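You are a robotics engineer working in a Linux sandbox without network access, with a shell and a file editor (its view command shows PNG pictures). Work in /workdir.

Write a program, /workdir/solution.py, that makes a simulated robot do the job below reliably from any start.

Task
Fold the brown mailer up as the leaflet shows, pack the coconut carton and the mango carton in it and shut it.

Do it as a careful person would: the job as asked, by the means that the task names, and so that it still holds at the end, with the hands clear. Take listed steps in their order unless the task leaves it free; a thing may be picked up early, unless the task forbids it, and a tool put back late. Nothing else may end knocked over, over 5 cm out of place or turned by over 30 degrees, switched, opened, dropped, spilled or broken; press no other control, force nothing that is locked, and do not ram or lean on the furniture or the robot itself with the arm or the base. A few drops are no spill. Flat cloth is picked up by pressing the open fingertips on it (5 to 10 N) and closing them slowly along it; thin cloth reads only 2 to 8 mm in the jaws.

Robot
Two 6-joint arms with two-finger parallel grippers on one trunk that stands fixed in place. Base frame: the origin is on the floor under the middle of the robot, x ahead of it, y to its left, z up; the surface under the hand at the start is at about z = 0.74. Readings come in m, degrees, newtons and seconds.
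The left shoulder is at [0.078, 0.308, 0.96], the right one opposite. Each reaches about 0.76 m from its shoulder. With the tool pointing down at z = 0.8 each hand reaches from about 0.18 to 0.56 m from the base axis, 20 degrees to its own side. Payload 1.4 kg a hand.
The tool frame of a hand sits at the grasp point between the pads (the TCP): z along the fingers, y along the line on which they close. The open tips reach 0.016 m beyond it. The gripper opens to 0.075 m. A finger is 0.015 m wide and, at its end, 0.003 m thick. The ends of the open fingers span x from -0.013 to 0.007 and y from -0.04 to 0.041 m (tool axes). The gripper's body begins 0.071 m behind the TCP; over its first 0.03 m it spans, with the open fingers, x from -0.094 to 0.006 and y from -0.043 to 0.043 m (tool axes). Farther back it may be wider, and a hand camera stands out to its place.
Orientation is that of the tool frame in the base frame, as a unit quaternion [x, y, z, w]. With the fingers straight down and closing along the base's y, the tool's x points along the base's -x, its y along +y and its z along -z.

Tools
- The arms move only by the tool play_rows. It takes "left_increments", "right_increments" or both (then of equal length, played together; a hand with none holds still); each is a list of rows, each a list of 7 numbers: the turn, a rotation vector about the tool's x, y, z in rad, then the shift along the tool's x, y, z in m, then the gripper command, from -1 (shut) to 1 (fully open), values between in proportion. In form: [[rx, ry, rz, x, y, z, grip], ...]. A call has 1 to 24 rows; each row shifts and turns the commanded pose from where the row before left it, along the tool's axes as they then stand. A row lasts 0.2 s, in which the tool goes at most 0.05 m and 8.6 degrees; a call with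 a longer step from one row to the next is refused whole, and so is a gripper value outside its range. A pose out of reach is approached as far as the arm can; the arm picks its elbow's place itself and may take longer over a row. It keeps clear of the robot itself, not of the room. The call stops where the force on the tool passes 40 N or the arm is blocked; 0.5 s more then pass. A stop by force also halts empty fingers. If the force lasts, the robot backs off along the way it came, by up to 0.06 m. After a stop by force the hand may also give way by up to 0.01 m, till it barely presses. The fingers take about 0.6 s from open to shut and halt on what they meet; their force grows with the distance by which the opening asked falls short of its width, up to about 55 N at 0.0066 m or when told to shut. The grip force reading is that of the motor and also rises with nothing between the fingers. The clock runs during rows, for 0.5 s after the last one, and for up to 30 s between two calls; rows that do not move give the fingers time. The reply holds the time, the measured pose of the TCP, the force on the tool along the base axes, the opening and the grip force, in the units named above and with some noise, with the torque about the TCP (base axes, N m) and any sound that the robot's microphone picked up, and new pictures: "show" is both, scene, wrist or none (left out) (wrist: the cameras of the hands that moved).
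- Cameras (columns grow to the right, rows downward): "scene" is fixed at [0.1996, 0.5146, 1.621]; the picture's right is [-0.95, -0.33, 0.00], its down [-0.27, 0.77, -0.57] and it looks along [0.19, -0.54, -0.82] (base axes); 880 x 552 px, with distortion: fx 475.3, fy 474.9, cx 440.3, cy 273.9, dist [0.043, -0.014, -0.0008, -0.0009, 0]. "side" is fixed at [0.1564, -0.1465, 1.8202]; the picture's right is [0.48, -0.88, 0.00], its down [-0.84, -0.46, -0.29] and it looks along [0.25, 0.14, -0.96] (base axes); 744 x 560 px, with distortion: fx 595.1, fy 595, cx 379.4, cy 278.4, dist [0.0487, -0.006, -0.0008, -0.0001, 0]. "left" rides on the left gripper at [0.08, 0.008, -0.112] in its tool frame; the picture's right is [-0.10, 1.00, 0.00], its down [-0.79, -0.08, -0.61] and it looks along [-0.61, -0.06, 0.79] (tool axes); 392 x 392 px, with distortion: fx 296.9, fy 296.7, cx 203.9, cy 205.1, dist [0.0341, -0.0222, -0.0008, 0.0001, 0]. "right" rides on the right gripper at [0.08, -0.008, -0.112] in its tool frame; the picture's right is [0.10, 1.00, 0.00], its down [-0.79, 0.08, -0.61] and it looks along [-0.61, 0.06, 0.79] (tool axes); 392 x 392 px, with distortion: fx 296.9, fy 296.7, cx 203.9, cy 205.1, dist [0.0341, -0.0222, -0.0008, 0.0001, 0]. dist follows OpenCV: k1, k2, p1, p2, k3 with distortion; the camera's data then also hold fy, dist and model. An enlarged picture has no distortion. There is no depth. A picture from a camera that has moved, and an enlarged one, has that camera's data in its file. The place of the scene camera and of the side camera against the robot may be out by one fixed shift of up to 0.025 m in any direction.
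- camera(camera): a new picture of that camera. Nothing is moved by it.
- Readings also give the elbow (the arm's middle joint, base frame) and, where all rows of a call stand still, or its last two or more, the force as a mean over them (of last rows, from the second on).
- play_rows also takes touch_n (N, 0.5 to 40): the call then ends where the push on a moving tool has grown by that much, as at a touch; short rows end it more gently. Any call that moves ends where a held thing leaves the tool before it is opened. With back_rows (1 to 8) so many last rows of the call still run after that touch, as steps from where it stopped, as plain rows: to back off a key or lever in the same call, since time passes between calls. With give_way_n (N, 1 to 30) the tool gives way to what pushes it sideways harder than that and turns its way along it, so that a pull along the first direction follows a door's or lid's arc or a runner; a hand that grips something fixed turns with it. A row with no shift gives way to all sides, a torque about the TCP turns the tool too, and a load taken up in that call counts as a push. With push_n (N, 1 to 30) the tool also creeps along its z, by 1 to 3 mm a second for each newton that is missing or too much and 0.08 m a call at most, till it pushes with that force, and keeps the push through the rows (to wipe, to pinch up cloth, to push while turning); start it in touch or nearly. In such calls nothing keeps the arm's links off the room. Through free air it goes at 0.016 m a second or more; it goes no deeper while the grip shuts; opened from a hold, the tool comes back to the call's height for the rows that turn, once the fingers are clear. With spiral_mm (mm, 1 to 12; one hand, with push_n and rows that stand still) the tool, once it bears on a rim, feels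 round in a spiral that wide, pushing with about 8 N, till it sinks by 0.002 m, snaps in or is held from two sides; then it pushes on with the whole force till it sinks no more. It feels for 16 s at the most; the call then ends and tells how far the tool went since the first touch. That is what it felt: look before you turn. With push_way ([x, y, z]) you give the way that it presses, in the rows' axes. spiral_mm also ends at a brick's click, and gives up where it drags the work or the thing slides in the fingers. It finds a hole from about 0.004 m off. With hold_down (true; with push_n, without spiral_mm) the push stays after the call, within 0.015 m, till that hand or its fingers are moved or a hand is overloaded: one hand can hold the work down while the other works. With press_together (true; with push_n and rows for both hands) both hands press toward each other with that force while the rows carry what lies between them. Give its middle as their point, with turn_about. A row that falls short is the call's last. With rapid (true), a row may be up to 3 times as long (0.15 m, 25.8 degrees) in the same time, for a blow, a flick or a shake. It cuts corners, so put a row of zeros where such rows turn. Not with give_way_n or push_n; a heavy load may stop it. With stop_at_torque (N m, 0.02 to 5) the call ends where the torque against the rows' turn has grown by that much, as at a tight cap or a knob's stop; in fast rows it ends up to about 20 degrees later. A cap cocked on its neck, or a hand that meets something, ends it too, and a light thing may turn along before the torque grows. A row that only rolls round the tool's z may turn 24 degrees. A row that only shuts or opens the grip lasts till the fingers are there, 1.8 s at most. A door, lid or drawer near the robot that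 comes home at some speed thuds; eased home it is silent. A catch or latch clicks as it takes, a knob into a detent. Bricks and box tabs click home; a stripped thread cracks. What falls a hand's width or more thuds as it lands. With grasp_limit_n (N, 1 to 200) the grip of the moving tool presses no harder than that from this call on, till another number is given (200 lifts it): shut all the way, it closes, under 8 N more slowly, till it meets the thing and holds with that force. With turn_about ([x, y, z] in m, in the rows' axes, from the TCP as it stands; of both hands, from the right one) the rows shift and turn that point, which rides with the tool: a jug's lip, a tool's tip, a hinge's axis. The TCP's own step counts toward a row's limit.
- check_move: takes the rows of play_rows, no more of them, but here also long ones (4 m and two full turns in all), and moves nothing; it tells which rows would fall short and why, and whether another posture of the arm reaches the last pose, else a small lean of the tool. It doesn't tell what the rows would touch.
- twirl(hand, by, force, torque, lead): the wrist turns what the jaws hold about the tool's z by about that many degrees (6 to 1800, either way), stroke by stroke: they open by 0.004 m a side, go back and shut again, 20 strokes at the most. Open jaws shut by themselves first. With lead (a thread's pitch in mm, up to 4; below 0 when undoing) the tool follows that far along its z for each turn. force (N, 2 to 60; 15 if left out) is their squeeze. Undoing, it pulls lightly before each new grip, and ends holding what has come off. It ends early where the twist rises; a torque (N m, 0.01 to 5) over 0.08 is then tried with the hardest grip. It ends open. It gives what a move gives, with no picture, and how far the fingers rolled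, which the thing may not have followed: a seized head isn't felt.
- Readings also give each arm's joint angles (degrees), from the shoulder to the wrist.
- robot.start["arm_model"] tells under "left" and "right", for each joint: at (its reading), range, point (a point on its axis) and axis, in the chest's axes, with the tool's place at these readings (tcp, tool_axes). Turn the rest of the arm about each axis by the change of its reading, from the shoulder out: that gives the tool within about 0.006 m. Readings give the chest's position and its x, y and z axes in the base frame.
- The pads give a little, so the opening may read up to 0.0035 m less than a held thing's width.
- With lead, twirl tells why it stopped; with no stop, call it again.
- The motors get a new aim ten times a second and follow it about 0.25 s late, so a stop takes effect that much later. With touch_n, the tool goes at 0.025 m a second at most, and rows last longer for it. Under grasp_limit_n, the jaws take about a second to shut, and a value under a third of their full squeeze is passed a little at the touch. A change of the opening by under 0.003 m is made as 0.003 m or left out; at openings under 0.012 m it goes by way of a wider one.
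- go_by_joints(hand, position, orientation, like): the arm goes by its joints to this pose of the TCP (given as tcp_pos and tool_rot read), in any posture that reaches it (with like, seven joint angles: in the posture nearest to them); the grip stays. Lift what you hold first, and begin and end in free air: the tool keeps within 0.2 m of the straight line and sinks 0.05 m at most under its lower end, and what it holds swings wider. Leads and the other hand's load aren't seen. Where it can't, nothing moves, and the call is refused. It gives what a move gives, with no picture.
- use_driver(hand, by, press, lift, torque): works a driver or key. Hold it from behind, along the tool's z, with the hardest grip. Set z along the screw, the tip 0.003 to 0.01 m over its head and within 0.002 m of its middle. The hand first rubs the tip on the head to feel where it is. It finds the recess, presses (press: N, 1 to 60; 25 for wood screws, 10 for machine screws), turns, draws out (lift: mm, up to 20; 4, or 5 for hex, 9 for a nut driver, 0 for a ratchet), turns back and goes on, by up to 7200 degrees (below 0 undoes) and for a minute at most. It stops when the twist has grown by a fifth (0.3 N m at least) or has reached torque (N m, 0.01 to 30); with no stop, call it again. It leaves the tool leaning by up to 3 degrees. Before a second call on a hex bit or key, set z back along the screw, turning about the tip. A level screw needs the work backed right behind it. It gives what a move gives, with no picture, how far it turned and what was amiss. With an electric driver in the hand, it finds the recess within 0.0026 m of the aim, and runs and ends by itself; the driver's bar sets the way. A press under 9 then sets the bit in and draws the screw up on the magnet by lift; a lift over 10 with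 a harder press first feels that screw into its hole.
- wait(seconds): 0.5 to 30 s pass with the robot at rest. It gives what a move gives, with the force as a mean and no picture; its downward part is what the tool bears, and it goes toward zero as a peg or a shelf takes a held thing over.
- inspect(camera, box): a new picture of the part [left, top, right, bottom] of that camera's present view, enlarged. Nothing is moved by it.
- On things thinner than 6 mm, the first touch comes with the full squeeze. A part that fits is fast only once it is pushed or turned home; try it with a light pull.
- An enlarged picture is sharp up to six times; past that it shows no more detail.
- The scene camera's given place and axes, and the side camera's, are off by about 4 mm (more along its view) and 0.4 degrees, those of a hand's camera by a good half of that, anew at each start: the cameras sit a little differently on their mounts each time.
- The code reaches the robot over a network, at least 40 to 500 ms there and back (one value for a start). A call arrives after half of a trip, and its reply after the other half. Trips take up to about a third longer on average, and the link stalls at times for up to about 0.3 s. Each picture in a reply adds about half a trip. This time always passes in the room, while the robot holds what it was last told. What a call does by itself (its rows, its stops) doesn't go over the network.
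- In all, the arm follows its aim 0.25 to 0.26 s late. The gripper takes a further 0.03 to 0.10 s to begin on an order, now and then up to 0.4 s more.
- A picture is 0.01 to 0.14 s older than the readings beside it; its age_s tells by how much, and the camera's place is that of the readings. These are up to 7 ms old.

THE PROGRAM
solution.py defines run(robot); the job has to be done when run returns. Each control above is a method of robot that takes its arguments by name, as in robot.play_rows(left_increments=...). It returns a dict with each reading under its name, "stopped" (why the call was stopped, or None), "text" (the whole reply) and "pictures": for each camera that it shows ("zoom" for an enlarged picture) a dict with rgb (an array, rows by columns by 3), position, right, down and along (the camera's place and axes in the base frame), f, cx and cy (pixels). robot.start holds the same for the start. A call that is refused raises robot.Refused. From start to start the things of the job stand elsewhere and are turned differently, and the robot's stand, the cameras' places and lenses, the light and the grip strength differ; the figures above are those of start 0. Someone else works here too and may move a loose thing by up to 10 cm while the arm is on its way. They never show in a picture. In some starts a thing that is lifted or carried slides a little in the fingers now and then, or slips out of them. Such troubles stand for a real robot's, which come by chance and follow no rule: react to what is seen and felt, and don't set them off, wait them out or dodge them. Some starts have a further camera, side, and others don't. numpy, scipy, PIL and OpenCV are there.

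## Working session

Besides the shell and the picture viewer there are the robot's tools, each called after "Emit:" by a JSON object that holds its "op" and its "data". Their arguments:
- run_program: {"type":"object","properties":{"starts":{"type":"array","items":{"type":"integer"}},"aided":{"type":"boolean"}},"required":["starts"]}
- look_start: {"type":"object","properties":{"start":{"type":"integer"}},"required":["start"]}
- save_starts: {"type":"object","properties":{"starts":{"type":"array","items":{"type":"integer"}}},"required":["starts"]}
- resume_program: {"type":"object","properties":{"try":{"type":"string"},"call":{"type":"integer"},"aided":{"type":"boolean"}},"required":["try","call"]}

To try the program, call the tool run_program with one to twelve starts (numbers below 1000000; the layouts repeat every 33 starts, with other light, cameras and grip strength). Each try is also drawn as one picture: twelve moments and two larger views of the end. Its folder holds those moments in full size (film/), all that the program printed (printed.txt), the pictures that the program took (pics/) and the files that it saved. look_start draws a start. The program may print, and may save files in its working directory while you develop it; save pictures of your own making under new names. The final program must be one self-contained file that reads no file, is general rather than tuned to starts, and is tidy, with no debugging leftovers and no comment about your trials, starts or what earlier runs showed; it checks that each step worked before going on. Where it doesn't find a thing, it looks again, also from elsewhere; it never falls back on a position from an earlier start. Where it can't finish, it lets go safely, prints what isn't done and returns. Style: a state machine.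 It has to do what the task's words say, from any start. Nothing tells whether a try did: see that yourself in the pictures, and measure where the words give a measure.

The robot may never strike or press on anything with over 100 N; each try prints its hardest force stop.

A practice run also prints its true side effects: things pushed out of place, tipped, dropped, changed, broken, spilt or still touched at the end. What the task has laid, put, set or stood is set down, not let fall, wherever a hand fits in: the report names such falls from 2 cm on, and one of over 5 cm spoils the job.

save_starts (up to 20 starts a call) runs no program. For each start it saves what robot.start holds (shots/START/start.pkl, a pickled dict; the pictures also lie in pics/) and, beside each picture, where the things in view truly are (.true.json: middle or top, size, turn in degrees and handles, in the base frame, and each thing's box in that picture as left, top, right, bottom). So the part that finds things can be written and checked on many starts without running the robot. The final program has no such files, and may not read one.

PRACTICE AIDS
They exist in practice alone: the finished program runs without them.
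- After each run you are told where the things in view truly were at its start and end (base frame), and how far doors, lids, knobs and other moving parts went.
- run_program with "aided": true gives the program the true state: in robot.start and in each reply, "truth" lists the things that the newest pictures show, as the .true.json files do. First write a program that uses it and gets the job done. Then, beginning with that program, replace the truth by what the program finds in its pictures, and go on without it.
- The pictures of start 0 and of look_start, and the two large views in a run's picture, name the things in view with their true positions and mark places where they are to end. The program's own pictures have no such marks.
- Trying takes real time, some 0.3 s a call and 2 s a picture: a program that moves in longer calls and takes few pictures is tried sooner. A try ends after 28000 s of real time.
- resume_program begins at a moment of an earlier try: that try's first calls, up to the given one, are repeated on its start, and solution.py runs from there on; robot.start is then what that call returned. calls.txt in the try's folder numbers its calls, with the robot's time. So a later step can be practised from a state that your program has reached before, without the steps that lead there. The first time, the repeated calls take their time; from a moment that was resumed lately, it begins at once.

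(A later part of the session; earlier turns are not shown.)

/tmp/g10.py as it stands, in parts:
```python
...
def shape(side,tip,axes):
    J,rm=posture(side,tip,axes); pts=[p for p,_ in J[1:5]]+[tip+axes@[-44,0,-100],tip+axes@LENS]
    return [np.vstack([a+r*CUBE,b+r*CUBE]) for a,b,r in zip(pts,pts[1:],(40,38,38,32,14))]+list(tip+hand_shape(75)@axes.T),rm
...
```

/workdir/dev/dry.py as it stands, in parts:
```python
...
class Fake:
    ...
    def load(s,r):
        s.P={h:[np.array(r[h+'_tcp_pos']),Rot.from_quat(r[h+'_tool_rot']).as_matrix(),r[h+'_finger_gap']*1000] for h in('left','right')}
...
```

```bash
cd /workdir; cat dev/harness.py dev/build.py /tmp/front.py /tmp/full.py dev/last.sh dev/sheet.py dev/dry.py; ls runs | tail -12; ls runs/069_start6
```

```text
# ======== DEV HARNESS ========
import pickle, base64, zlib, time as _time
np.set_printoptions(precision=1, suppress=True, linewidth=170)
OUT = {}; DATA = []
def say(*a):
    with open('log.txt', 'a') as f: print(*a, file=f)
def truth(r): return {t['name'].replace('brown mailer', 'm'): t for t in r.get('truth') or []}
SHORT = {'m front wall': 'front', 'm back wall': 'back', 'm lid': 'lid', 'm tuck flap': 'tuck'}
for _n, _s in (('left', 'L'), ('right', 'R')):
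    SHORT.update({f'm {_n} outer wall': 'out' + _s, f'm {_n} wall top': 'top' + _s, f'm {_n} inner wall': 'in' + _s,
                  f'm {_n} front ear': 'fe' + _s, f'm {_n} back ear': 'be' + _s, f'm {_n} lid wing': 'w' + _s})
def true_angles(r): return {SHORT.get(k, k): v['now'] for k, v in truth(r).items() if 'now' in v}
def true_frame(r):
    t = truth(r); m = t.get('m')
    if not m: return None
    yaw = m['yaw']
    for a, b in (('right inner wall', 'left inner wall'), ('right outer wall', 'left outer wall')):
        if 'm ' + a in t and 'm ' + b in t and (a[6] == 'o' or max(abs(v['now']) for k, v in t.items() if 'now' in v) < 1):
            key = 'pivot' if a[6] == 'o' else 'centre'
            d = np.array(t['m ' + a][key]) - t['m ' + b][key]; yaw = np.degrees(np.arctan2(d[1], d[0])); break
    return Frame(m['centre'][0] * 1000, m['centre'][1] * 1000, yaw)
def state_text(r):
    m = truth(r).get('m')
    return ('[%d %d %d %.0f/%d] ' % (*np.round(np.array(m['centre']) * 1000 - TABLE), m['yaw'], m['tilt']) if m else '') + \
        ' '.join(f'{k}={v:.0f}' for k, v in sorted(true_angles(r).items()) if abs(v) > 1.5)
class Dev:
    told = False; all = False; job = None; quiet = False; count = 0; last = ''
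def other(arm):
    o = [a for a in Dev.job.arms if a is not arm][0]; F = o.force() @ (Dev.job.box or Frame(0, 0, 0)).axes
    return ' |O %.0f %.0f %.0f' % tuple(F) if np.linalg.norm(F) > 6 else ''
_call = Link.call
def call(self, name, **kw):
    r = _call(self, name, **kw); Dev.count += 1; job = Dev.job
    if name == 'play_rows' and job is not None:
        for arm in job.arms:
            if arm.name + '_increments' in kw:
                DATA.append((arm.side, arm.sent, arm.reading(), arm.force(), np.array(r[arm.name + '_torque']), bool(r['stopped']), Dev.count))
                tip, axes = arm.pose()[:2]; B = job.box or Frame(0, 0, 0)
                f = lambda v, n=0: ' '.join(f'{x:.{n}f}' for x in v)
                st = state_text(r); snd = [l[:150] for l in r['text'].split('\n') if any(w in l.lower() for w in ('sound', 'click', 'hear', 'thud')) or arm.name + ' hand out of reach' in l]
                line = f"#{Dev.count} {r['time_s']:.0f}s {arm.name[0]} tip {f(B.local(tip))} |e {f((tip - arm.target()[0]) @ B.axes)} |F {f(arm.force() @ B.axes)} |g {arm.gap():.0f}" + other(arm) + \
                    (' STOP' if r['stopped'] else '') + (' ' + str(r['stopped'])[:260 if not Dev.told else 70] if r['stopped'] and 'touch_n' not in kw else '') + ' ' + ' '.join(snd)
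                Dev.told = Dev.told or bool(r['stopped'] and 'touch_n' not in kw)
                if Dev.quiet and not (r['stopped'] and 'touch_n' not in kw) and not snd:
                    with open('full.txt', 'a') as g: print(line, st, file=g)
                    continue
                with open('full.txt', 'a') as g: print(line, st, file=g)
                if len(kw[arm.name + '_increments']) > 2 or st != Dev.last or r['stopped'] or Dev.all: say(line, st if st != Dev.last else '')
                Dev.last = st
    return r
Link.call = call
def snap(name, cam='side', at=(0, 20, 40), half=200):
    job = Dev.job
    if DRY: return
    c, size = job.dev_cams[cam]; P = job.box.world(at)
    px = c.project(P); w = half * c.lens[0] / c.depth(P); H, W = size
    box = [max(0, px[0] - w), max(0, px[1] - w * H / W), min(W, px[0] + w), min(H, px[1] + w * H / W)]
    r = job.link.call('inspect', camera=cam, box=[int(b) for b in box])
    keep(name, r['pictures']['zoom']); say('snap', name, state_text(r)); Dev.last = state_text(r)
def keep(name, picture):
    job = Dev.job
    OUT[name] = dict(picture, truth=job.link.readings.get('truth'), box=job.box and (job.box.x, job.box.y, job.box.yaw),
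                     arms=[(a.reading(), a.gap(), a.model.copy()) for a in job.arms])
def pack_state(job):
    robot = job.link.robot; job.link.robot = None; job.link.readings.pop('pictures', None)
    import io
    class P(pickle.Pickler):
        def reducer_override(self, o):
            if isinstance(o, type) and o.__module__ == Job.__module__: return (eval, (o.__name__, 'G'))
            return NotImplemented
    def enc(o, memo={}):
        if isinstance(o, (list, tuple)): return (list if isinstance(o, list) else tuple)(enc(x, memo) for x in o)
        if isinstance(o, dict): return {k: enc(v, memo) for k, v in o.items()}
        if type(o).__module__ == Job.__module__:
            if id(o) not in memo:
                memo[id(o)] = d = {'__cls__': type(o).__name__}; d.update(enc(o.__dict__, memo))
            return memo[id(o)]
        return o
    blob = pickle.dumps((enc(job, {}), Dev.count, job.link.readings['time_s'])); job.link.robot = robot
    return blob
def unpack_state(blob, robot):
    memo = {}
    def dec(o):
        if isinstance(o, (list, tuple)): return type(o)(dec(x) for x in o)
        if isinstance(o, dict):
            if '__cls__' not in o: return {k: dec(v) for k, v in o.items()}
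            if id(o) not in memo:
                memo[id(o)] = x = object.__new__(globals()[o['__cls__']])
                x.__dict__.update({k: dec(v) for k, v in o.items() if k != '__cls__'})
            return memo[id(o)]
        return o
    data, Dev.count, _ = pickle.loads(blob); job = dec(data); job.link.robot = robot
    return job
def mark(name):
    if DRY: return
    open(f'ck_{name}.pkl', 'wb').write(pack_state(Dev.job)); say(f'== ck {name} call {Dev.count}')
DRY = False
def dev_job(robot):
    if RESUME and robot.start['time_s'] > 0:
        key = min(RESUME, key=lambda t: abs(t - robot.start['time_s']))
        job = unpack_state(zlib.decompress(base64.b64decode(RESUME[key])), robot)
    else:
        job = Job(robot)
        job.dev_cams = {k: (Camera.of(p), p['rgb'].shape[:2]) for k, p in robot.start.get('pictures', {}).items() if k in ('side', 'scene')}
    for a in job.arms:
        if not hasattr(a, 'strain'): a.strain = np.zeros(6)
    if not hasattr(job.link, 'clicks'): job.link.clicks = 0
    Dev.job = job
    return job
def run(robot):
    job = dev_job(robot)
    try: experiment(job)
    except Failed as e: say('FAILED', e)
    except Exception:
        import traceback; say(traceback.format_exc())
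    finally: pickle.dump(OUT, open('out.pkl', 'wb')); pickle.dump(DATA, open('data.pkl', 'wb'))
def tipsnap(name, arm, half=36):
    if DRY: return
    r = Dev.job.link.call('inspect', camera=arm.name, box=[int(np.clip(v, 0, 392)) for v in (204 - half, 181 - half * 0.75, 204 + half, 181 + half * 0.75)])
    keep(name, r['pictures']['zoom'])
def relocate(job):
    if DRY: return
    job.box = true_frame(job.link.call('wait', seconds=0.5)) or job.box
def angle(job, name, default):
    return default if DRY else true_angles(job.link.readings).get(name, default)
def note(job, label=''):
    if not DRY: say(label, state_text(job.link.call('wait', seconds=0.5)))
def wristsnap(name, arm, at, half=40):
    if DRY: return
    job = Dev.job
    pic = job.link.call('camera', camera=arm.name)['pictures'][arm.name]
    cam = Camera.of(pic).moved(error_terms(arm.side, *arm.reading()) @ arm.model, arm.reading()[0])
    P = job.box.world(at); px = cam.project(P); w = half * cam.lens[0] / cam.depth(P)
    r = job.link.call('inspect', camera=arm.name, box=[int(np.clip(v, 0, 392)) for v in (px[0] - w, px[1] - w * 0.75, px[0] + w, px[1] + w * 0.75)])
    keep(name, r['pictures']['zoom']); say('snap', name, state_text(r))
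def true_carton(job, name):
    if DRY: return Frame(420, 380 if name == 'coconut' else -400, 30)
    t = truth(job.link.call('camera', camera='side' if 'side' in job.dev_cams else 'scene')).get(name + ' carton') or truth(job.link.call('camera', camera='scene'))[name + ' carton']
    say(name, t['centre'], t['yaw'], t['tilt'])
    return Frame(t['centre'][0] * 1000, t['centre'][1] * 1000, t['yaw'])
"""build.py exp.py [run:ckname ...]"""
import sys,glob,base64,zlib,pickle
src=''.join(open(f).read() for f in sorted(glob.glob('/workdir/src/*.py')))
res={}
for arg in sys.argv[2:]:
    run,ck=arg.split(':')
    d=sorted(glob.glob('/workdir/runs/%s*'%run))[0]; b=open(f'{d}/ck_{ck}.pkl','rb').read(); _,n,t=pickle.loads(b)
    res[t]=base64.b64encode(zlib.compress(b)).decode(); print('resume try',d.split('/')[-1],'call',n)
open('/workdir/solution.py','w').write(src+open('/workdir/dev/harness.py').read()+'RESUME = '+repr(res)+'\n'+open(sys.argv[1]).read())
def off(job, label):
    t = true_frame(job.link.readings)
    if t: say(label, 'belief %.0f %.0f %.1f' % (job.box.x, job.box.y, job.box.yaw), 'minus truth %.1f %.1f %.1f' % (job.box.x - t.x, job.box.y - t.y, wrap(job.box.yaw - t.yaw)), 't=%d' % job.link.readings['time_s'])
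def spy(cls, name, after):
    f = getattr(cls, name)
    def g(self, *a, **k):
        r = f(self, *a, **k); after(self, r, *a); return r
    setattr(cls, name, g)
ADD = []
spy(Calibration, 'add', lambda s, r, *a: ADD.append('01'[r]))
spy(Bench, 'calibrate', lambda s, r, *a: (off(s, 'calibrated ' + ''.join(ADD)), ADD.clear()))
spy(Bench, 'plan_drag', lambda s, r: off(s, 'plan to %.0f %.0f %.0f by %s;' % (r[0][-1].x, r[0][-1].y, r[0][-1].yaw, [p[:2].astype(int).tolist() for p in r[1].values()])))
spy(Bench, 'take', lambda s, r, n, g: say('took', n, r[0].name, r[1:], 'gap %.1f' % r[0].gap()))
def front(job):
    Dev.quiet = True
    job.survey(); say('near', job.table.near, 'station', job.station.x, job.station.y, 'room %.0f' % job.table.room(MAILER.rim(job.station)), 'turn', job.turning_place()[0]); mark('survey')
    job.lay_out(); off(job, 'laid out')
    job.calibrate(LOW_LOOKS); mark('canon')
def look(job, side, label, both=True):
    """dev: pictures from the look-outs, belief from the truth"""
    hand = job.hands(side)[0]
    tall = job.angles.get(('back', 0), 0) > 45
    for k, (p, cam) in enumerate((((140, -70, 140), 305), ((175, -30, 150) if tall else (150, 10, 140), 5))):
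        if DRY or both or k == 0:
            hand.go(p, attitude(cam), OPEN, rest=2)
            if not DRY: keep(f'{label}_{k}', dict(job.link.call('camera', camera=hand.arm.name)['pictures'][hand.arm.name], arm=side))
    if DRY:
        if label == 'back': job.angles['back', 0] = 89
        return
    r = job.link.readings
    for cam in (hand.arm.name, 'scene', 'side'):
        if cam != hand.arm.name: r = job.link.call('camera', camera=cam)
        job.box = true_frame(r) or job.box
        for k, v in true_angles(r).items():
            name = {'out': 'outer', 'top': 'rim', 'in': 'inner', 'fe': 'front ear', 'be': 'back ear', 'w': 'wing'}.get(k[:-1])
            job.angles[(name, 1 if k[-1] == 'R' else -1) if name else (k, 0)] = v
        if true_frame(r) and len(true_angles(r)) >= 9: break
    for k in range(2):
        if f'{label}_{k}' in OUT: OUT[f'{label}_{k}'].update(frame=(job.box.x, job.box.y, job.box.yaw), angles=dict(job.angles))
    say(label, '[%.0f %.0f %.0f]' % (job.box.x, job.box.y, job.box.yaw), ' '.join(f"{k[0].replace(' ', '_')}{' +-'[k[1]].strip()}={v:.0f}" for k, v in sorted(job.angles.items()) if abs(v - Dev.said.get(k, 0)) > 1.5))
    Dev.said = dict(job.angles)
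Dev.said = {}
def A(job, name, side, default):
    return default if DRY else job.angles.get((name, side), default)
def s_front(job):
    job.start_front_wall(); look(job, 1, 'started')
    job.flatten_front_ear(A(job, 'front', 0, 15)); look(job, 1, 'flat')
    job.bend_front_wall(A(job, 'front', 0, 10), 154, 7); look(job, 1, 'wall')
def s_right(job):
    hand, holder = job.hands(1)
    holder.rise(40); holder.press(55, 28, attitude(270, 10, 0))
    job.turn_front_ear(1, A(job, 'front', 0, 87)); look(job, 1, 'feR')
    job.turn_back_ear(1); look(job, 1, 'beR')
    job.bend_side(1); look(job, 1, 'stripR')
def s_left(job):
    hand, holder = job.hands(1)
    holder.rise(100); holder.go([150, -20, 140], attitude(270))
    hand.go([50, -28, 150], attitude(270, 16, 270))
    hand.press(50, -28, attitude(270, 16, 270)); look(job, -1, 'swap')
    job.turn_front_ear(-1, A(job, 'front', 0, 85)); look(job, -1, 'feL')
    job.turn_back_ear(-1); look(job, -1, 'beL')
def s_back(job):
    hand, holder = job.hands(1)
    holder.go([130, 80, 110], attitude(270))
    job.raise_back_wall(); job.angles['back', 0] = 89; look(job, 1, 'back')
    job.nudge_front_wall(1); look(job, 1, 'nudged')
def s_rollR(job):
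    job.hands(1)[0].go([130, -30, 150], attitude(270, 30, 270), 75)
    job.roll_side(1, A(job, 'outer', 1, 35)); job.seat_side(1)
def s_rollL(job):
    hand = job.hands(-1)[0]
    hand.arm.grip(46); hand.arm.shift(hand.vector([5, -30, 80])); look(job, -1, 'seatedR')
    job.bend_side(-1); look(job, -1, 'stripL')
    hand = job.hands(-1)[0]; hand.go([130, -30, 150], attitude(270, 30, 270), 75)
    job.roll_side(-1, A(job, 'outer', -1, 35)); job.seat_side(-1)
    job.let_go_of_side(1); job.let_go_of_side(-1)
    job.hands(1)[0].go([260, -20, 170], attitude(0, 40, 0), 56); look(job, -1, 'sides')
def s_pack(job):
    for k, name in enumerate(('coconut', 'mango')):
        if not DRY: job.pack(name, CARD + 21 * k)
        look(job, 2 * k - 1, 'packed' + name)
        job.hands(2 * k - 1)[0].go([260, -20, 170], attitude(0, 40, 0), 56)
def s_wings(job):
    for side in (-1, 1):
        job.hold_front_wall(-side); look(job, side, 'held%d' % side)
        job.fold_wing(side, A(job, 'lid', 0, 0)); look(job, side, 'wing%d' % side)
        if side < 0: job.let_go_of_front_wall(1); job.hands(1)[0].go([200, -40, 170], attitude(0, 30, 0), 56)
    job.fold_tuck(A(job, 'lid', 0, 0)); look(job, 1, 'tuck')
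    job.let_go_of_front_wall(-1); look(job, -1, 'free')
def s_shut(job):
    job.hands(-1)[0].go([150, -20, 150], attitude(270, 35, 0), 0)
    job.hold_rim(-1); look(job, 1, 'rim')
    job.hands(1)[0].go([150, -20, 240], attitude(0, 35, 0), 30)
    job.lower_lid(A(job, 'lid', 0, -6), A(job, 'tuck', 0, 60))
    job.hands(1)[0].rise(130); look(job, 1, 'low')
    job.press_lid(); look(job, 1, 'shut')
    hand = job.hands(-1)[0]; hand.arm.shift(hand.vector([60, 0, 90])); look(job, 1, 'end')
STEPS = [s_front, s_right, s_left, s_back, s_rollR, s_rollL, s_pack, s_wings, s_shut]
def steps(job, first=0, last=99):
    for step in STEPS[first:last]:
        step(job); mark(step.__name__[2:])
#!/bin/bash
d=$(ls -d /workdir/runs/* | tail -1); echo $d; cat $d/log.txt | tail -${1:-60} | sed -E "s/(${2:-zzz})=-?[0-9]+ ?//g" | cut -c1-${3:-330}
import sys,pickle,cv2,numpy as np,glob
run=sorted(glob.glob('/workdir/runs/*'))[-1] if sys.argv[1]=='-' else glob.glob('/workdir/runs/%s*'%sys.argv[1])[0]
o=pickle.load(open(run+'/out.pkl','rb'))
cols=int(sys.argv[2]); W=int(sys.argv[3]); keys=sys.argv[4:] or list(o)
H=int(W*0.72); ims=[]
for k in keys:
    im=o[k]['rgb']; sc=min(W/im.shape[1],H/im.shape[0]); im=cv2.resize(im,None,fx=sc,fy=sc,interpolation=cv2.INTER_AREA)
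    im=(255*(im/255.)**0.75).astype(np.uint8)
    c=np.zeros((H,W,3),np.uint8); c[:im.shape[0],:im.shape[1]]=im[:H,:W]
    cv2.putText(c,k,(4,16),0,0.55,(255,255,0),2); ims.append(c)
while len(ims)%cols: ims.append(np.zeros((H,W,3),np.uint8))
cv2.imwrite('/tmp/a.png',np.vstack([np.hstack(ims[i:i+cols]) for i in range(0,len(ims),cols)])[:,:,::-1])
"""ideal robot: runs solution.py's experiment, reports hand-hand, table, slab clearance and joint room"""
import sys,os,numpy as np,pickle
sys.path.insert(0,'/workdir/dev'); import model as M
from scipy.spatial.transform import Rotation as Rot
os.makedirs('/tmp/dry',exist_ok=True); os.chdir('/tmp/dry'); open('log.txt','w')
G={'__name__':'sol'}; exec(open('/workdir/solution.py').read(),G); G['DRY']=True
SLAB={'slab':M.box((-0.1,0.165),(-0.44,0.44),(0.81,0.872)),'pole':M.cyl((0,0,0.86),(0,0,1.6),0.04)}
TRACE=[]; LABEL=['']
G['mark']=lambda n:(LABEL.__setitem__(0,n),print('--',n))
class Fake:
    class Refused(Exception): pass
    def __init__(s):
        s.start=pickle.load(open('/workdir/shots/32/start.pkl','rb')); s.start.pop('pictures'); s.n=0; s.t=0; s.load(s.start); s.frames=[]
    def load(s,r):
        s.P={h:[np.array(r[h+'_tcp_pos']),Rot.from_quat(r[h+'_tool_rot']).as_matrix(),r[h+'_finger_gap']*1000] for h in('left','right')}
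    def reply(s,stop=None):
        r=dict(stopped=stop,text='',time_s=s.t,pictures={})
        for h,(p,R,g) in s.P.items(): r.update({h+'_tcp_pos':p,h+'_tool_rot':Rot.from_matrix(R).as_quat(),h+'_finger_gap':g/1000,h+'_contact_force':np.zeros(3),h+'_grasp_force':0,h+'_torque':np.zeros(3)})
        return r
    def wait(s,seconds): s.t+=seconds; return s.reply()
    def play_rows(s,left_increments=None,right_increments=None,**kw):
        s.n+=1; worst={}; stop=None
        inc={h:v for h,v in(('left',left_increments),('right',right_increments)) if v}
        N=len(list(inc.values())[0]); s.t+=0.2*N+0.7
        for i in range(N):
            for h,v in inc.items():
                p,R,g=s.P[h]; r=v[i]; assert np.linalg.norm(r[:3])<0.15 and np.linalg.norm(r[3:6])<0.05,r
                s.P[h]=[p+R@r[3:6],R@Rot.from_rotvec(r[:3]).as_matrix(),(r[6]+1)*37.5]
            if 'touch_n' in kw and any(min(v[:,2].min() for v in M.arm_parts(h,*s.P[h]).values())<0.7415 for h in inc): stop='touch'; break
            if i%2 and i<N-1: continue
            A={h:M.arm_parts(h,*s.P[h]) for h in s.P}
            for h in inc: TRACE.append((LABEL[0],h,*s.P[h]))
            def note(k,val,w=''):
                if k not in worst or val<worst[k][0]: worst[k]=(round(val),w)
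            for c in M.clearance(A['left'],A['right'],0.012)[:1]: note('HANDS',c[0],c[1:])
            for h in inc:
                for c in M.clearance({k:v for k,v in A[h].items() if k!='upper'},SLAB,0.012)[:1]: note('SLAB',c[0],c[1:])
                q,room=M.ik(h,*s.P[h][:2])
                if room<4: note('ROOM',room,q.round())
                for k,v in A[h].items():
                    if k[-2:]!='_0' and v[:,2].min()<0.745: note('TABLE',(v[:,2].min()-0.74)*1000,k)
        s.frames.append({h:list(v) for h,v in s.P.items()})
        if worst: print('call',s.n,[h[0] for h in inc],worst)
        return s.reply(stop)
G['Hand'].peel=lambda s,c,l,a,p,h,o=32.,**k: s.arm.follow([s.pose(c.at(r,an,b),a,o,c.out) for r,an,b in((l+5,0,-45),(l+5,0,0),(l,0,0),(l,13,0))])
G['Arm'].exerting=lambda s,p,f,at=0:p; G['Hand'].feel=lambda s,p,a,o=0.,f=None:(s.go(p,a,o,f),p[2])[1]
G['Arm'].hold_down=lambda s,f:None
rb=Fake(); G['RESUME']=None; G['JOINT_FRICTION']=np.zeros(6); job=G['dev_job'](rb)
x=float(sys.argv[1]) if len(sys.argv)>1 else 378
job.box=G['Frame'](x,float(sys.argv[2]) if len(sys.argv)>2 else 0,-90)
G['experiment'](job); print('calls',rb.n,'time',round(rb.t)); pickle.dump(rb.frames,open('frames.pkl','wb'))
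pickle.dump(TRACE,open('trace.pkl','wb'))
065_start6
066_start6
067_start6
068_start6
069_start10
069_start11
069_start13
069_start19
069_start28
069_start30
069_start4
069_start6
calls.txt
ck_back.pkl
ck_canon.pkl
ck_front.pkl
ck_left.pkl
ck_right.pkl
ck_survey.pkl
data.pkl
film
film.png
full.txt
log.txt
out.pkl
pics
printed.txt
solution.py
```

```bash
cd /workdir/runs; for s in 6 30 28; do echo "=== $s"; grep -v '^plan' 069_start$s/log.txt | cut -c1-230 | head -48; done
```

```text
=== 6
calibrated 11111111 belief 479 198 95.0 minus truth 1.4 -0.6 -0.0 t=55
near 305.0 station 400.0 0.0 room 46 turn 475.0
== ck survey call 24
took coconut left (34, -14) gap 50.2
took mango right (24, 0) gap 45.3
laid out belief 407 -1 -91.3 minus truth 1.2 0.0 -0.3 t=335
calibrated 10111111111111111111 belief 405 2 -91.1 minus truth -1.1 2.9 -0.1 t=425
== ck canon call 177
started [406 1 -92] front=16
flat [406 1 -92] front=10
wall [409 0 -91] front=93 front_ear-=-35 front_ear+=-35
== ck front call 229
feR [409 1 -91] front=88 front_ear+=85
beR [409 1 -91] back_ear+=88
stripR [409 1 -91] inner+=16 outer+=42 rim+=4
== ck right call 304
swap [409 1 -91] 
feL [409 1 -91] front_ear-=89
beL [411 -1 -93] back_ear-=90
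== ck left call 355
#357 803s l tip -104 94 95 |e -12 -2 8 |F -1 -1 1 |g 46 |O 1 -1 24 left hand out of reach, approached as far as the arm can: row 2 (row 2: joint 4 at its end (1 is at the shoulder); short by 0.02 m and 1.0 degrees) [411 -1 1 -93/0
back [403 1 -89] back=85 back_ear-=74
nudged [407 -1 -88] back_ear-=72 front=92
== ck back call 403
FAILED the tabs won't go into their slots
=== 30
calibrated 11111111 belief 501 64 98.6 minus truth 9.8 1.9 0.6 t=53
near 260.0 station 378.0 0.0 room 60 turn 465.0
== ck survey call 24
took coconut left (12, 0) gap 45.2
took mango right (0, 0) gap 45.2
laid out belief 380 0 -91.5 minus truth 9.8 2.5 -0.5 t=329
calibrated 11111111111111111111 belief 380 0 -91.2 minus truth 10.1 2.0 -0.2 t=413
== ck canon call 179
started [370 0 -92] front=16
flat [370 0 -92] front=7
wall [373 -1 -91] front=84 front_ear-=-8 front_ear+=-3
== ck front call 229
feR [373 -1 -91] front=81 front_ear+=99
beR [373 -1 -91] back_ear+=88
stripR [373 -1 -91] outer+=42 rim+=18
== ck right call 295
swap [373 0 -91] 
feL [373 0 -91] front_ear-=100
beL [375 -1 -92] back_ear-=89
== ck left call 344
#363 802s l tip -99 66 49 |e -8 -2 -2 |F 1 1 1 |g 46 STOP stopped in row 1 (right hand): the force on the tool passed its limit at 40 N (the readings are from after the stop); the commanded pose is now the measured one  [376 -2 1 
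back [368 -2 -90] back=82 back_ear-=74
nudged [367 -2 -90] front=85
== ck back call 387
FAILED the tabs won't go into their slots
=== 28
calibrated 11111111 belief 377 -0 138.6 minus truth -1.5 -0.3 -0.4 t=55
near 195.0 station 355.0 0.0 room 1 turn 400.0
== ck survey call 24
took mango right (0, 0) gap 45.1
laid out belief 355 -0 -90.6 minus truth -2.2 0.5 -0.6 t=272
calibrated 11111111111111111111 belief 356 1 -90.2 minus truth -1.2 1.7 -0.2 t=363
== ck canon call 154
started [359 3 -92] 
flat [359 3 -92] 
wall [359 3 -92] 
== ck front call 209
feR [359 4 -92] 
beR [359 4 -92] back_ear+=90
stripR [359 4 -92] inner+=11 outer+=46
== ck right call 276
swap [359 5 -92] 
feL [359 5 -92] 
beL [361 3 -94] back_ear-=88
== ck left call 325
back [362 3 -94] back=87 back_ear-=77 lid=-2
nudged [362 3 -94] 
== ck back call 366
#384 855s r tip 90 23 20 |e 0 0 2 |F 2 -3 13 |g 10 |O -2 -2 7 heard: click, click [363 2 1 -94/0] back=87 beL=76 beR=90 inR=100 outR=90 topR=80
== ck rollR call 388
seatedR [363 1 -94] inner+=91 outer+=90 rim+=90
stripL [363 -2 -94] inner-=13
#422 934s l tip -274 16 5 |e 1 -7 16 |F 2 -9 14 |g 74 STOP stopped in row 4 (left hand): the force on the tool passed its limit at 47 N (the readings are from after the stop); the commanded pose is now the measured one  [362 -2 1 
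#423 935s l tip -271 16 5 |e -43 -7 -63 |F -4 -9 15 |g 74 STOP stopped in row 3 (left hand): the force on the tool passed its limit a  [362 -2 2 -94/0] back=87 beR=90 inL=9 inR=90 lid=-2 outL=33 outR=90 topR=90
#439 965s l tip -92 26 18 |e -2 3 0 |F -0 -3 10 |g 10 heard: click, click [363 -3 2 -94/0] back=87 beL=90 beR=90 inL=98 inR=90 outL=90 outR=90 topL=82 topR=90
sides [362 2 -95] back=89 back_ear-=90 inner-=90 outer-=90 rim-=90
== ck rollL call 454
took coconut left (0, 0) gap 45.1
#463 1018s l tip -402 110 105 |e -0 -0 -3 |F -0 -0 -1 |g 16 STOP stopped in row 7 (left hand): the held thing left the tool; the comman  [362 2 1 -95/0] back=89 beL=90 inL=90 lid=-2 outL=90 topL=90
packedcoconut [366 2 -93] 
took mango right (0, 0) gap 45.5
packedmango [367 2 -93] 
== ck pack call 503
held-1 [367 2 -93] 
wing-1 [339 -9 -77] lid=-0
held1 [338 -9 -77] 
#543 1185s r tip 167 97 164 |e 2 -6 11 |F -1 -4 -0 |g 56 right hand out of reach, approached as far as the arm can: row 10 (row 10: joint 4 at its end (1 is at the shoulder); short by 0.007 m and 3.0 degrees [338 -9 2 -77/0] back=
wing1 [308 -7 -94] 
tuck [361 5 -95] 
free [361 5 -95] tuck=51
== ck wings call 579
rim [352 -13 -102] 
low [378 -16 -112] inner-=85 inner+=85 lid=43 rim-=95 rim+=95 wing-=-3 wing+=-3
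#617 1327s r tip -13 -35 100 |e -13 -1 0 |F 1 -1 3 |g 0 STOP stopped in row 3 (right hand): the held thing left the tool; the comma  [430 7 2 -135/1] beR=90 inL=86 inR=85 lid=72 outL=90 outR=90 topR=95 tuck=8 wR=-14
```

```bash
cd /workdir; python - <<'E'
import pickle,glob,numpy as np
for s in range(0,33,1):
    try: r=pickle.load(open(f'shots/{s}/start.pkl','rb'))
    except Exception as e: continue
    p=r['pictures']; c=p['scene']
    print(s, np.round(c['position'],2), np.round(c['along'],2), c['rgb'].shape[:2], round(c['f']), 'side' in p, p['left']['rgb'].shape[:2], round(p['left']['f']))
E
python dev/sheet.py 069_start6 6 300
```

```text
0 [0.2  0.51 1.62] [ 0.19 -0.54 -0.82] (552, 880) 475 True (392, 392) 297
1 [0.24 0.69 1.32] [ 0.28 -0.78 -0.56] (552, 880) 590 True (392, 392) 297
2 [0.64 0.76 1.39] [-0.17 -0.79 -0.59] (552, 880) 592 True (392, 392) 297
3 [0.32 0.65 1.55] [ 0.2  -0.72 -0.67] (552, 880) 676 True (392, 392) 297
4 [0.04 0.91 1.63] [ 0.33 -0.71 -0.62] (552, 880) 733 True (392, 392) 297
5 [ 0.15 -0.87  1.81] [ 0.19  0.64 -0.75] (552, 880) 733 True (392, 392) 297
6 [0.33 0.87 1.47] [ 0.24 -0.71 -0.66] (552, 880) 635 True (392, 392) 297
7 [ 0.04 -0.4   1.65] [ 0.4   0.41 -0.82] (552, 880) 522 True (392, 392) 297
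8 [0.2  0.9  1.51] [ 0.19 -0.82 -0.54] (552, 880) 733 True (392, 392) 297
9 [ 0.07 -1.02  1.59] [ 0.35  0.7  -0.63] (552, 880) 733 True (392, 392) 297
10 [ 0.24 -0.44  1.7 ] [ 0.28  0.53 -0.8 ] (552, 880) 733 True (392, 392) 297
11 [ 0.63 -0.64  1.41] [-0.37  0.68 -0.63] (552, 880) 614 True (392, 392) 297
12 [ 0.69 -0.79  1.38] [-0.21  0.83 -0.52] (552, 880) 707 True (392, 392) 297
13 [ 0.2  -0.73  1.38] [ 0.25  0.71 -0.65] (552, 880) 587 True (392, 392) 297
14 [-0.08  0.99  1.54] [ 0.46 -0.67 -0.58] (552, 880) 733 True (392, 392) 297
15 [0.07 0.71 1.4 ] [ 0.34 -0.67 -0.65] (552, 880) 702 True (392, 392) 297
16 [ 0.66 -0.65  1.51] [-0.25  0.64 -0.73] (552, 880) 571 True (392, 392) 297
17 [ 0.43 -0.61  1.55] [ 0.08  0.66 -0.75] (552, 880) 532 True (392, 392) 297
18 [0.22 0.56 1.58] [ 0.24 -0.59 -0.78] (552, 880) 521 True (392, 392) 297
19 [ 0.31 -0.51  1.65] [ 0.17  0.61 -0.77] (552, 880) 669 True (392, 392) 297
20 [ 0.08 -0.46  1.63] [ 0.42  0.56 -0.72] (552, 880) 733 True (392, 392) 297
21 [ 0.17 -0.36  1.67] [ 0.24  0.41 -0.88] (552, 880) 492 True (392, 392) 297
22 [ 0.01 -0.63  1.99] [ 0.31  0.4  -0.86] (552, 880) 725 True (392, 392) 297
23 [0.19 0.66 1.48] [ 0.14 -0.68 -0.72] (552, 880) 627 True (392, 392) 297
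24 [-0.07  0.47  1.95] [ 0.47 -0.39 -0.79] (552, 880) 733 True (392, 392) 297
25 [0.03 0.4  1.64] [ 0.34 -0.45 -0.83] (552, 880) 533 True (392, 392) 297
26 [ 0.19 -0.61  1.59] [ 0.32  0.6  -0.74] (552, 880) 733 True (392, 392) 297
27 [0.03 0.87 1.69] [ 0.31 -0.65 -0.69] (552, 880) 733 True (392, 392) 297
28 [-0.21  0.87  2.26] [ 0.34 -0.47 -0.82] (552, 880) 733 True (392, 392) 297
29 [0.21 0.56 1.7 ] [ 0.3  -0.41 -0.86] (552, 880) 596 True (392, 392) 297
30 [ 0.26 -0.9   1.73] [ 0.18  0.69 -0.7 ] (552, 880) 727 True (392, 392) 297
31 [ 0.25 -0.64  1.65] [ 0.16  0.49 -0.86] (552, 880) 491 True (392, 392) 297
32 [-0.11  0.97  2.12] [ 0.3  -0.57 -0.77] (552, 880) 733 True (392, 392) 297
```

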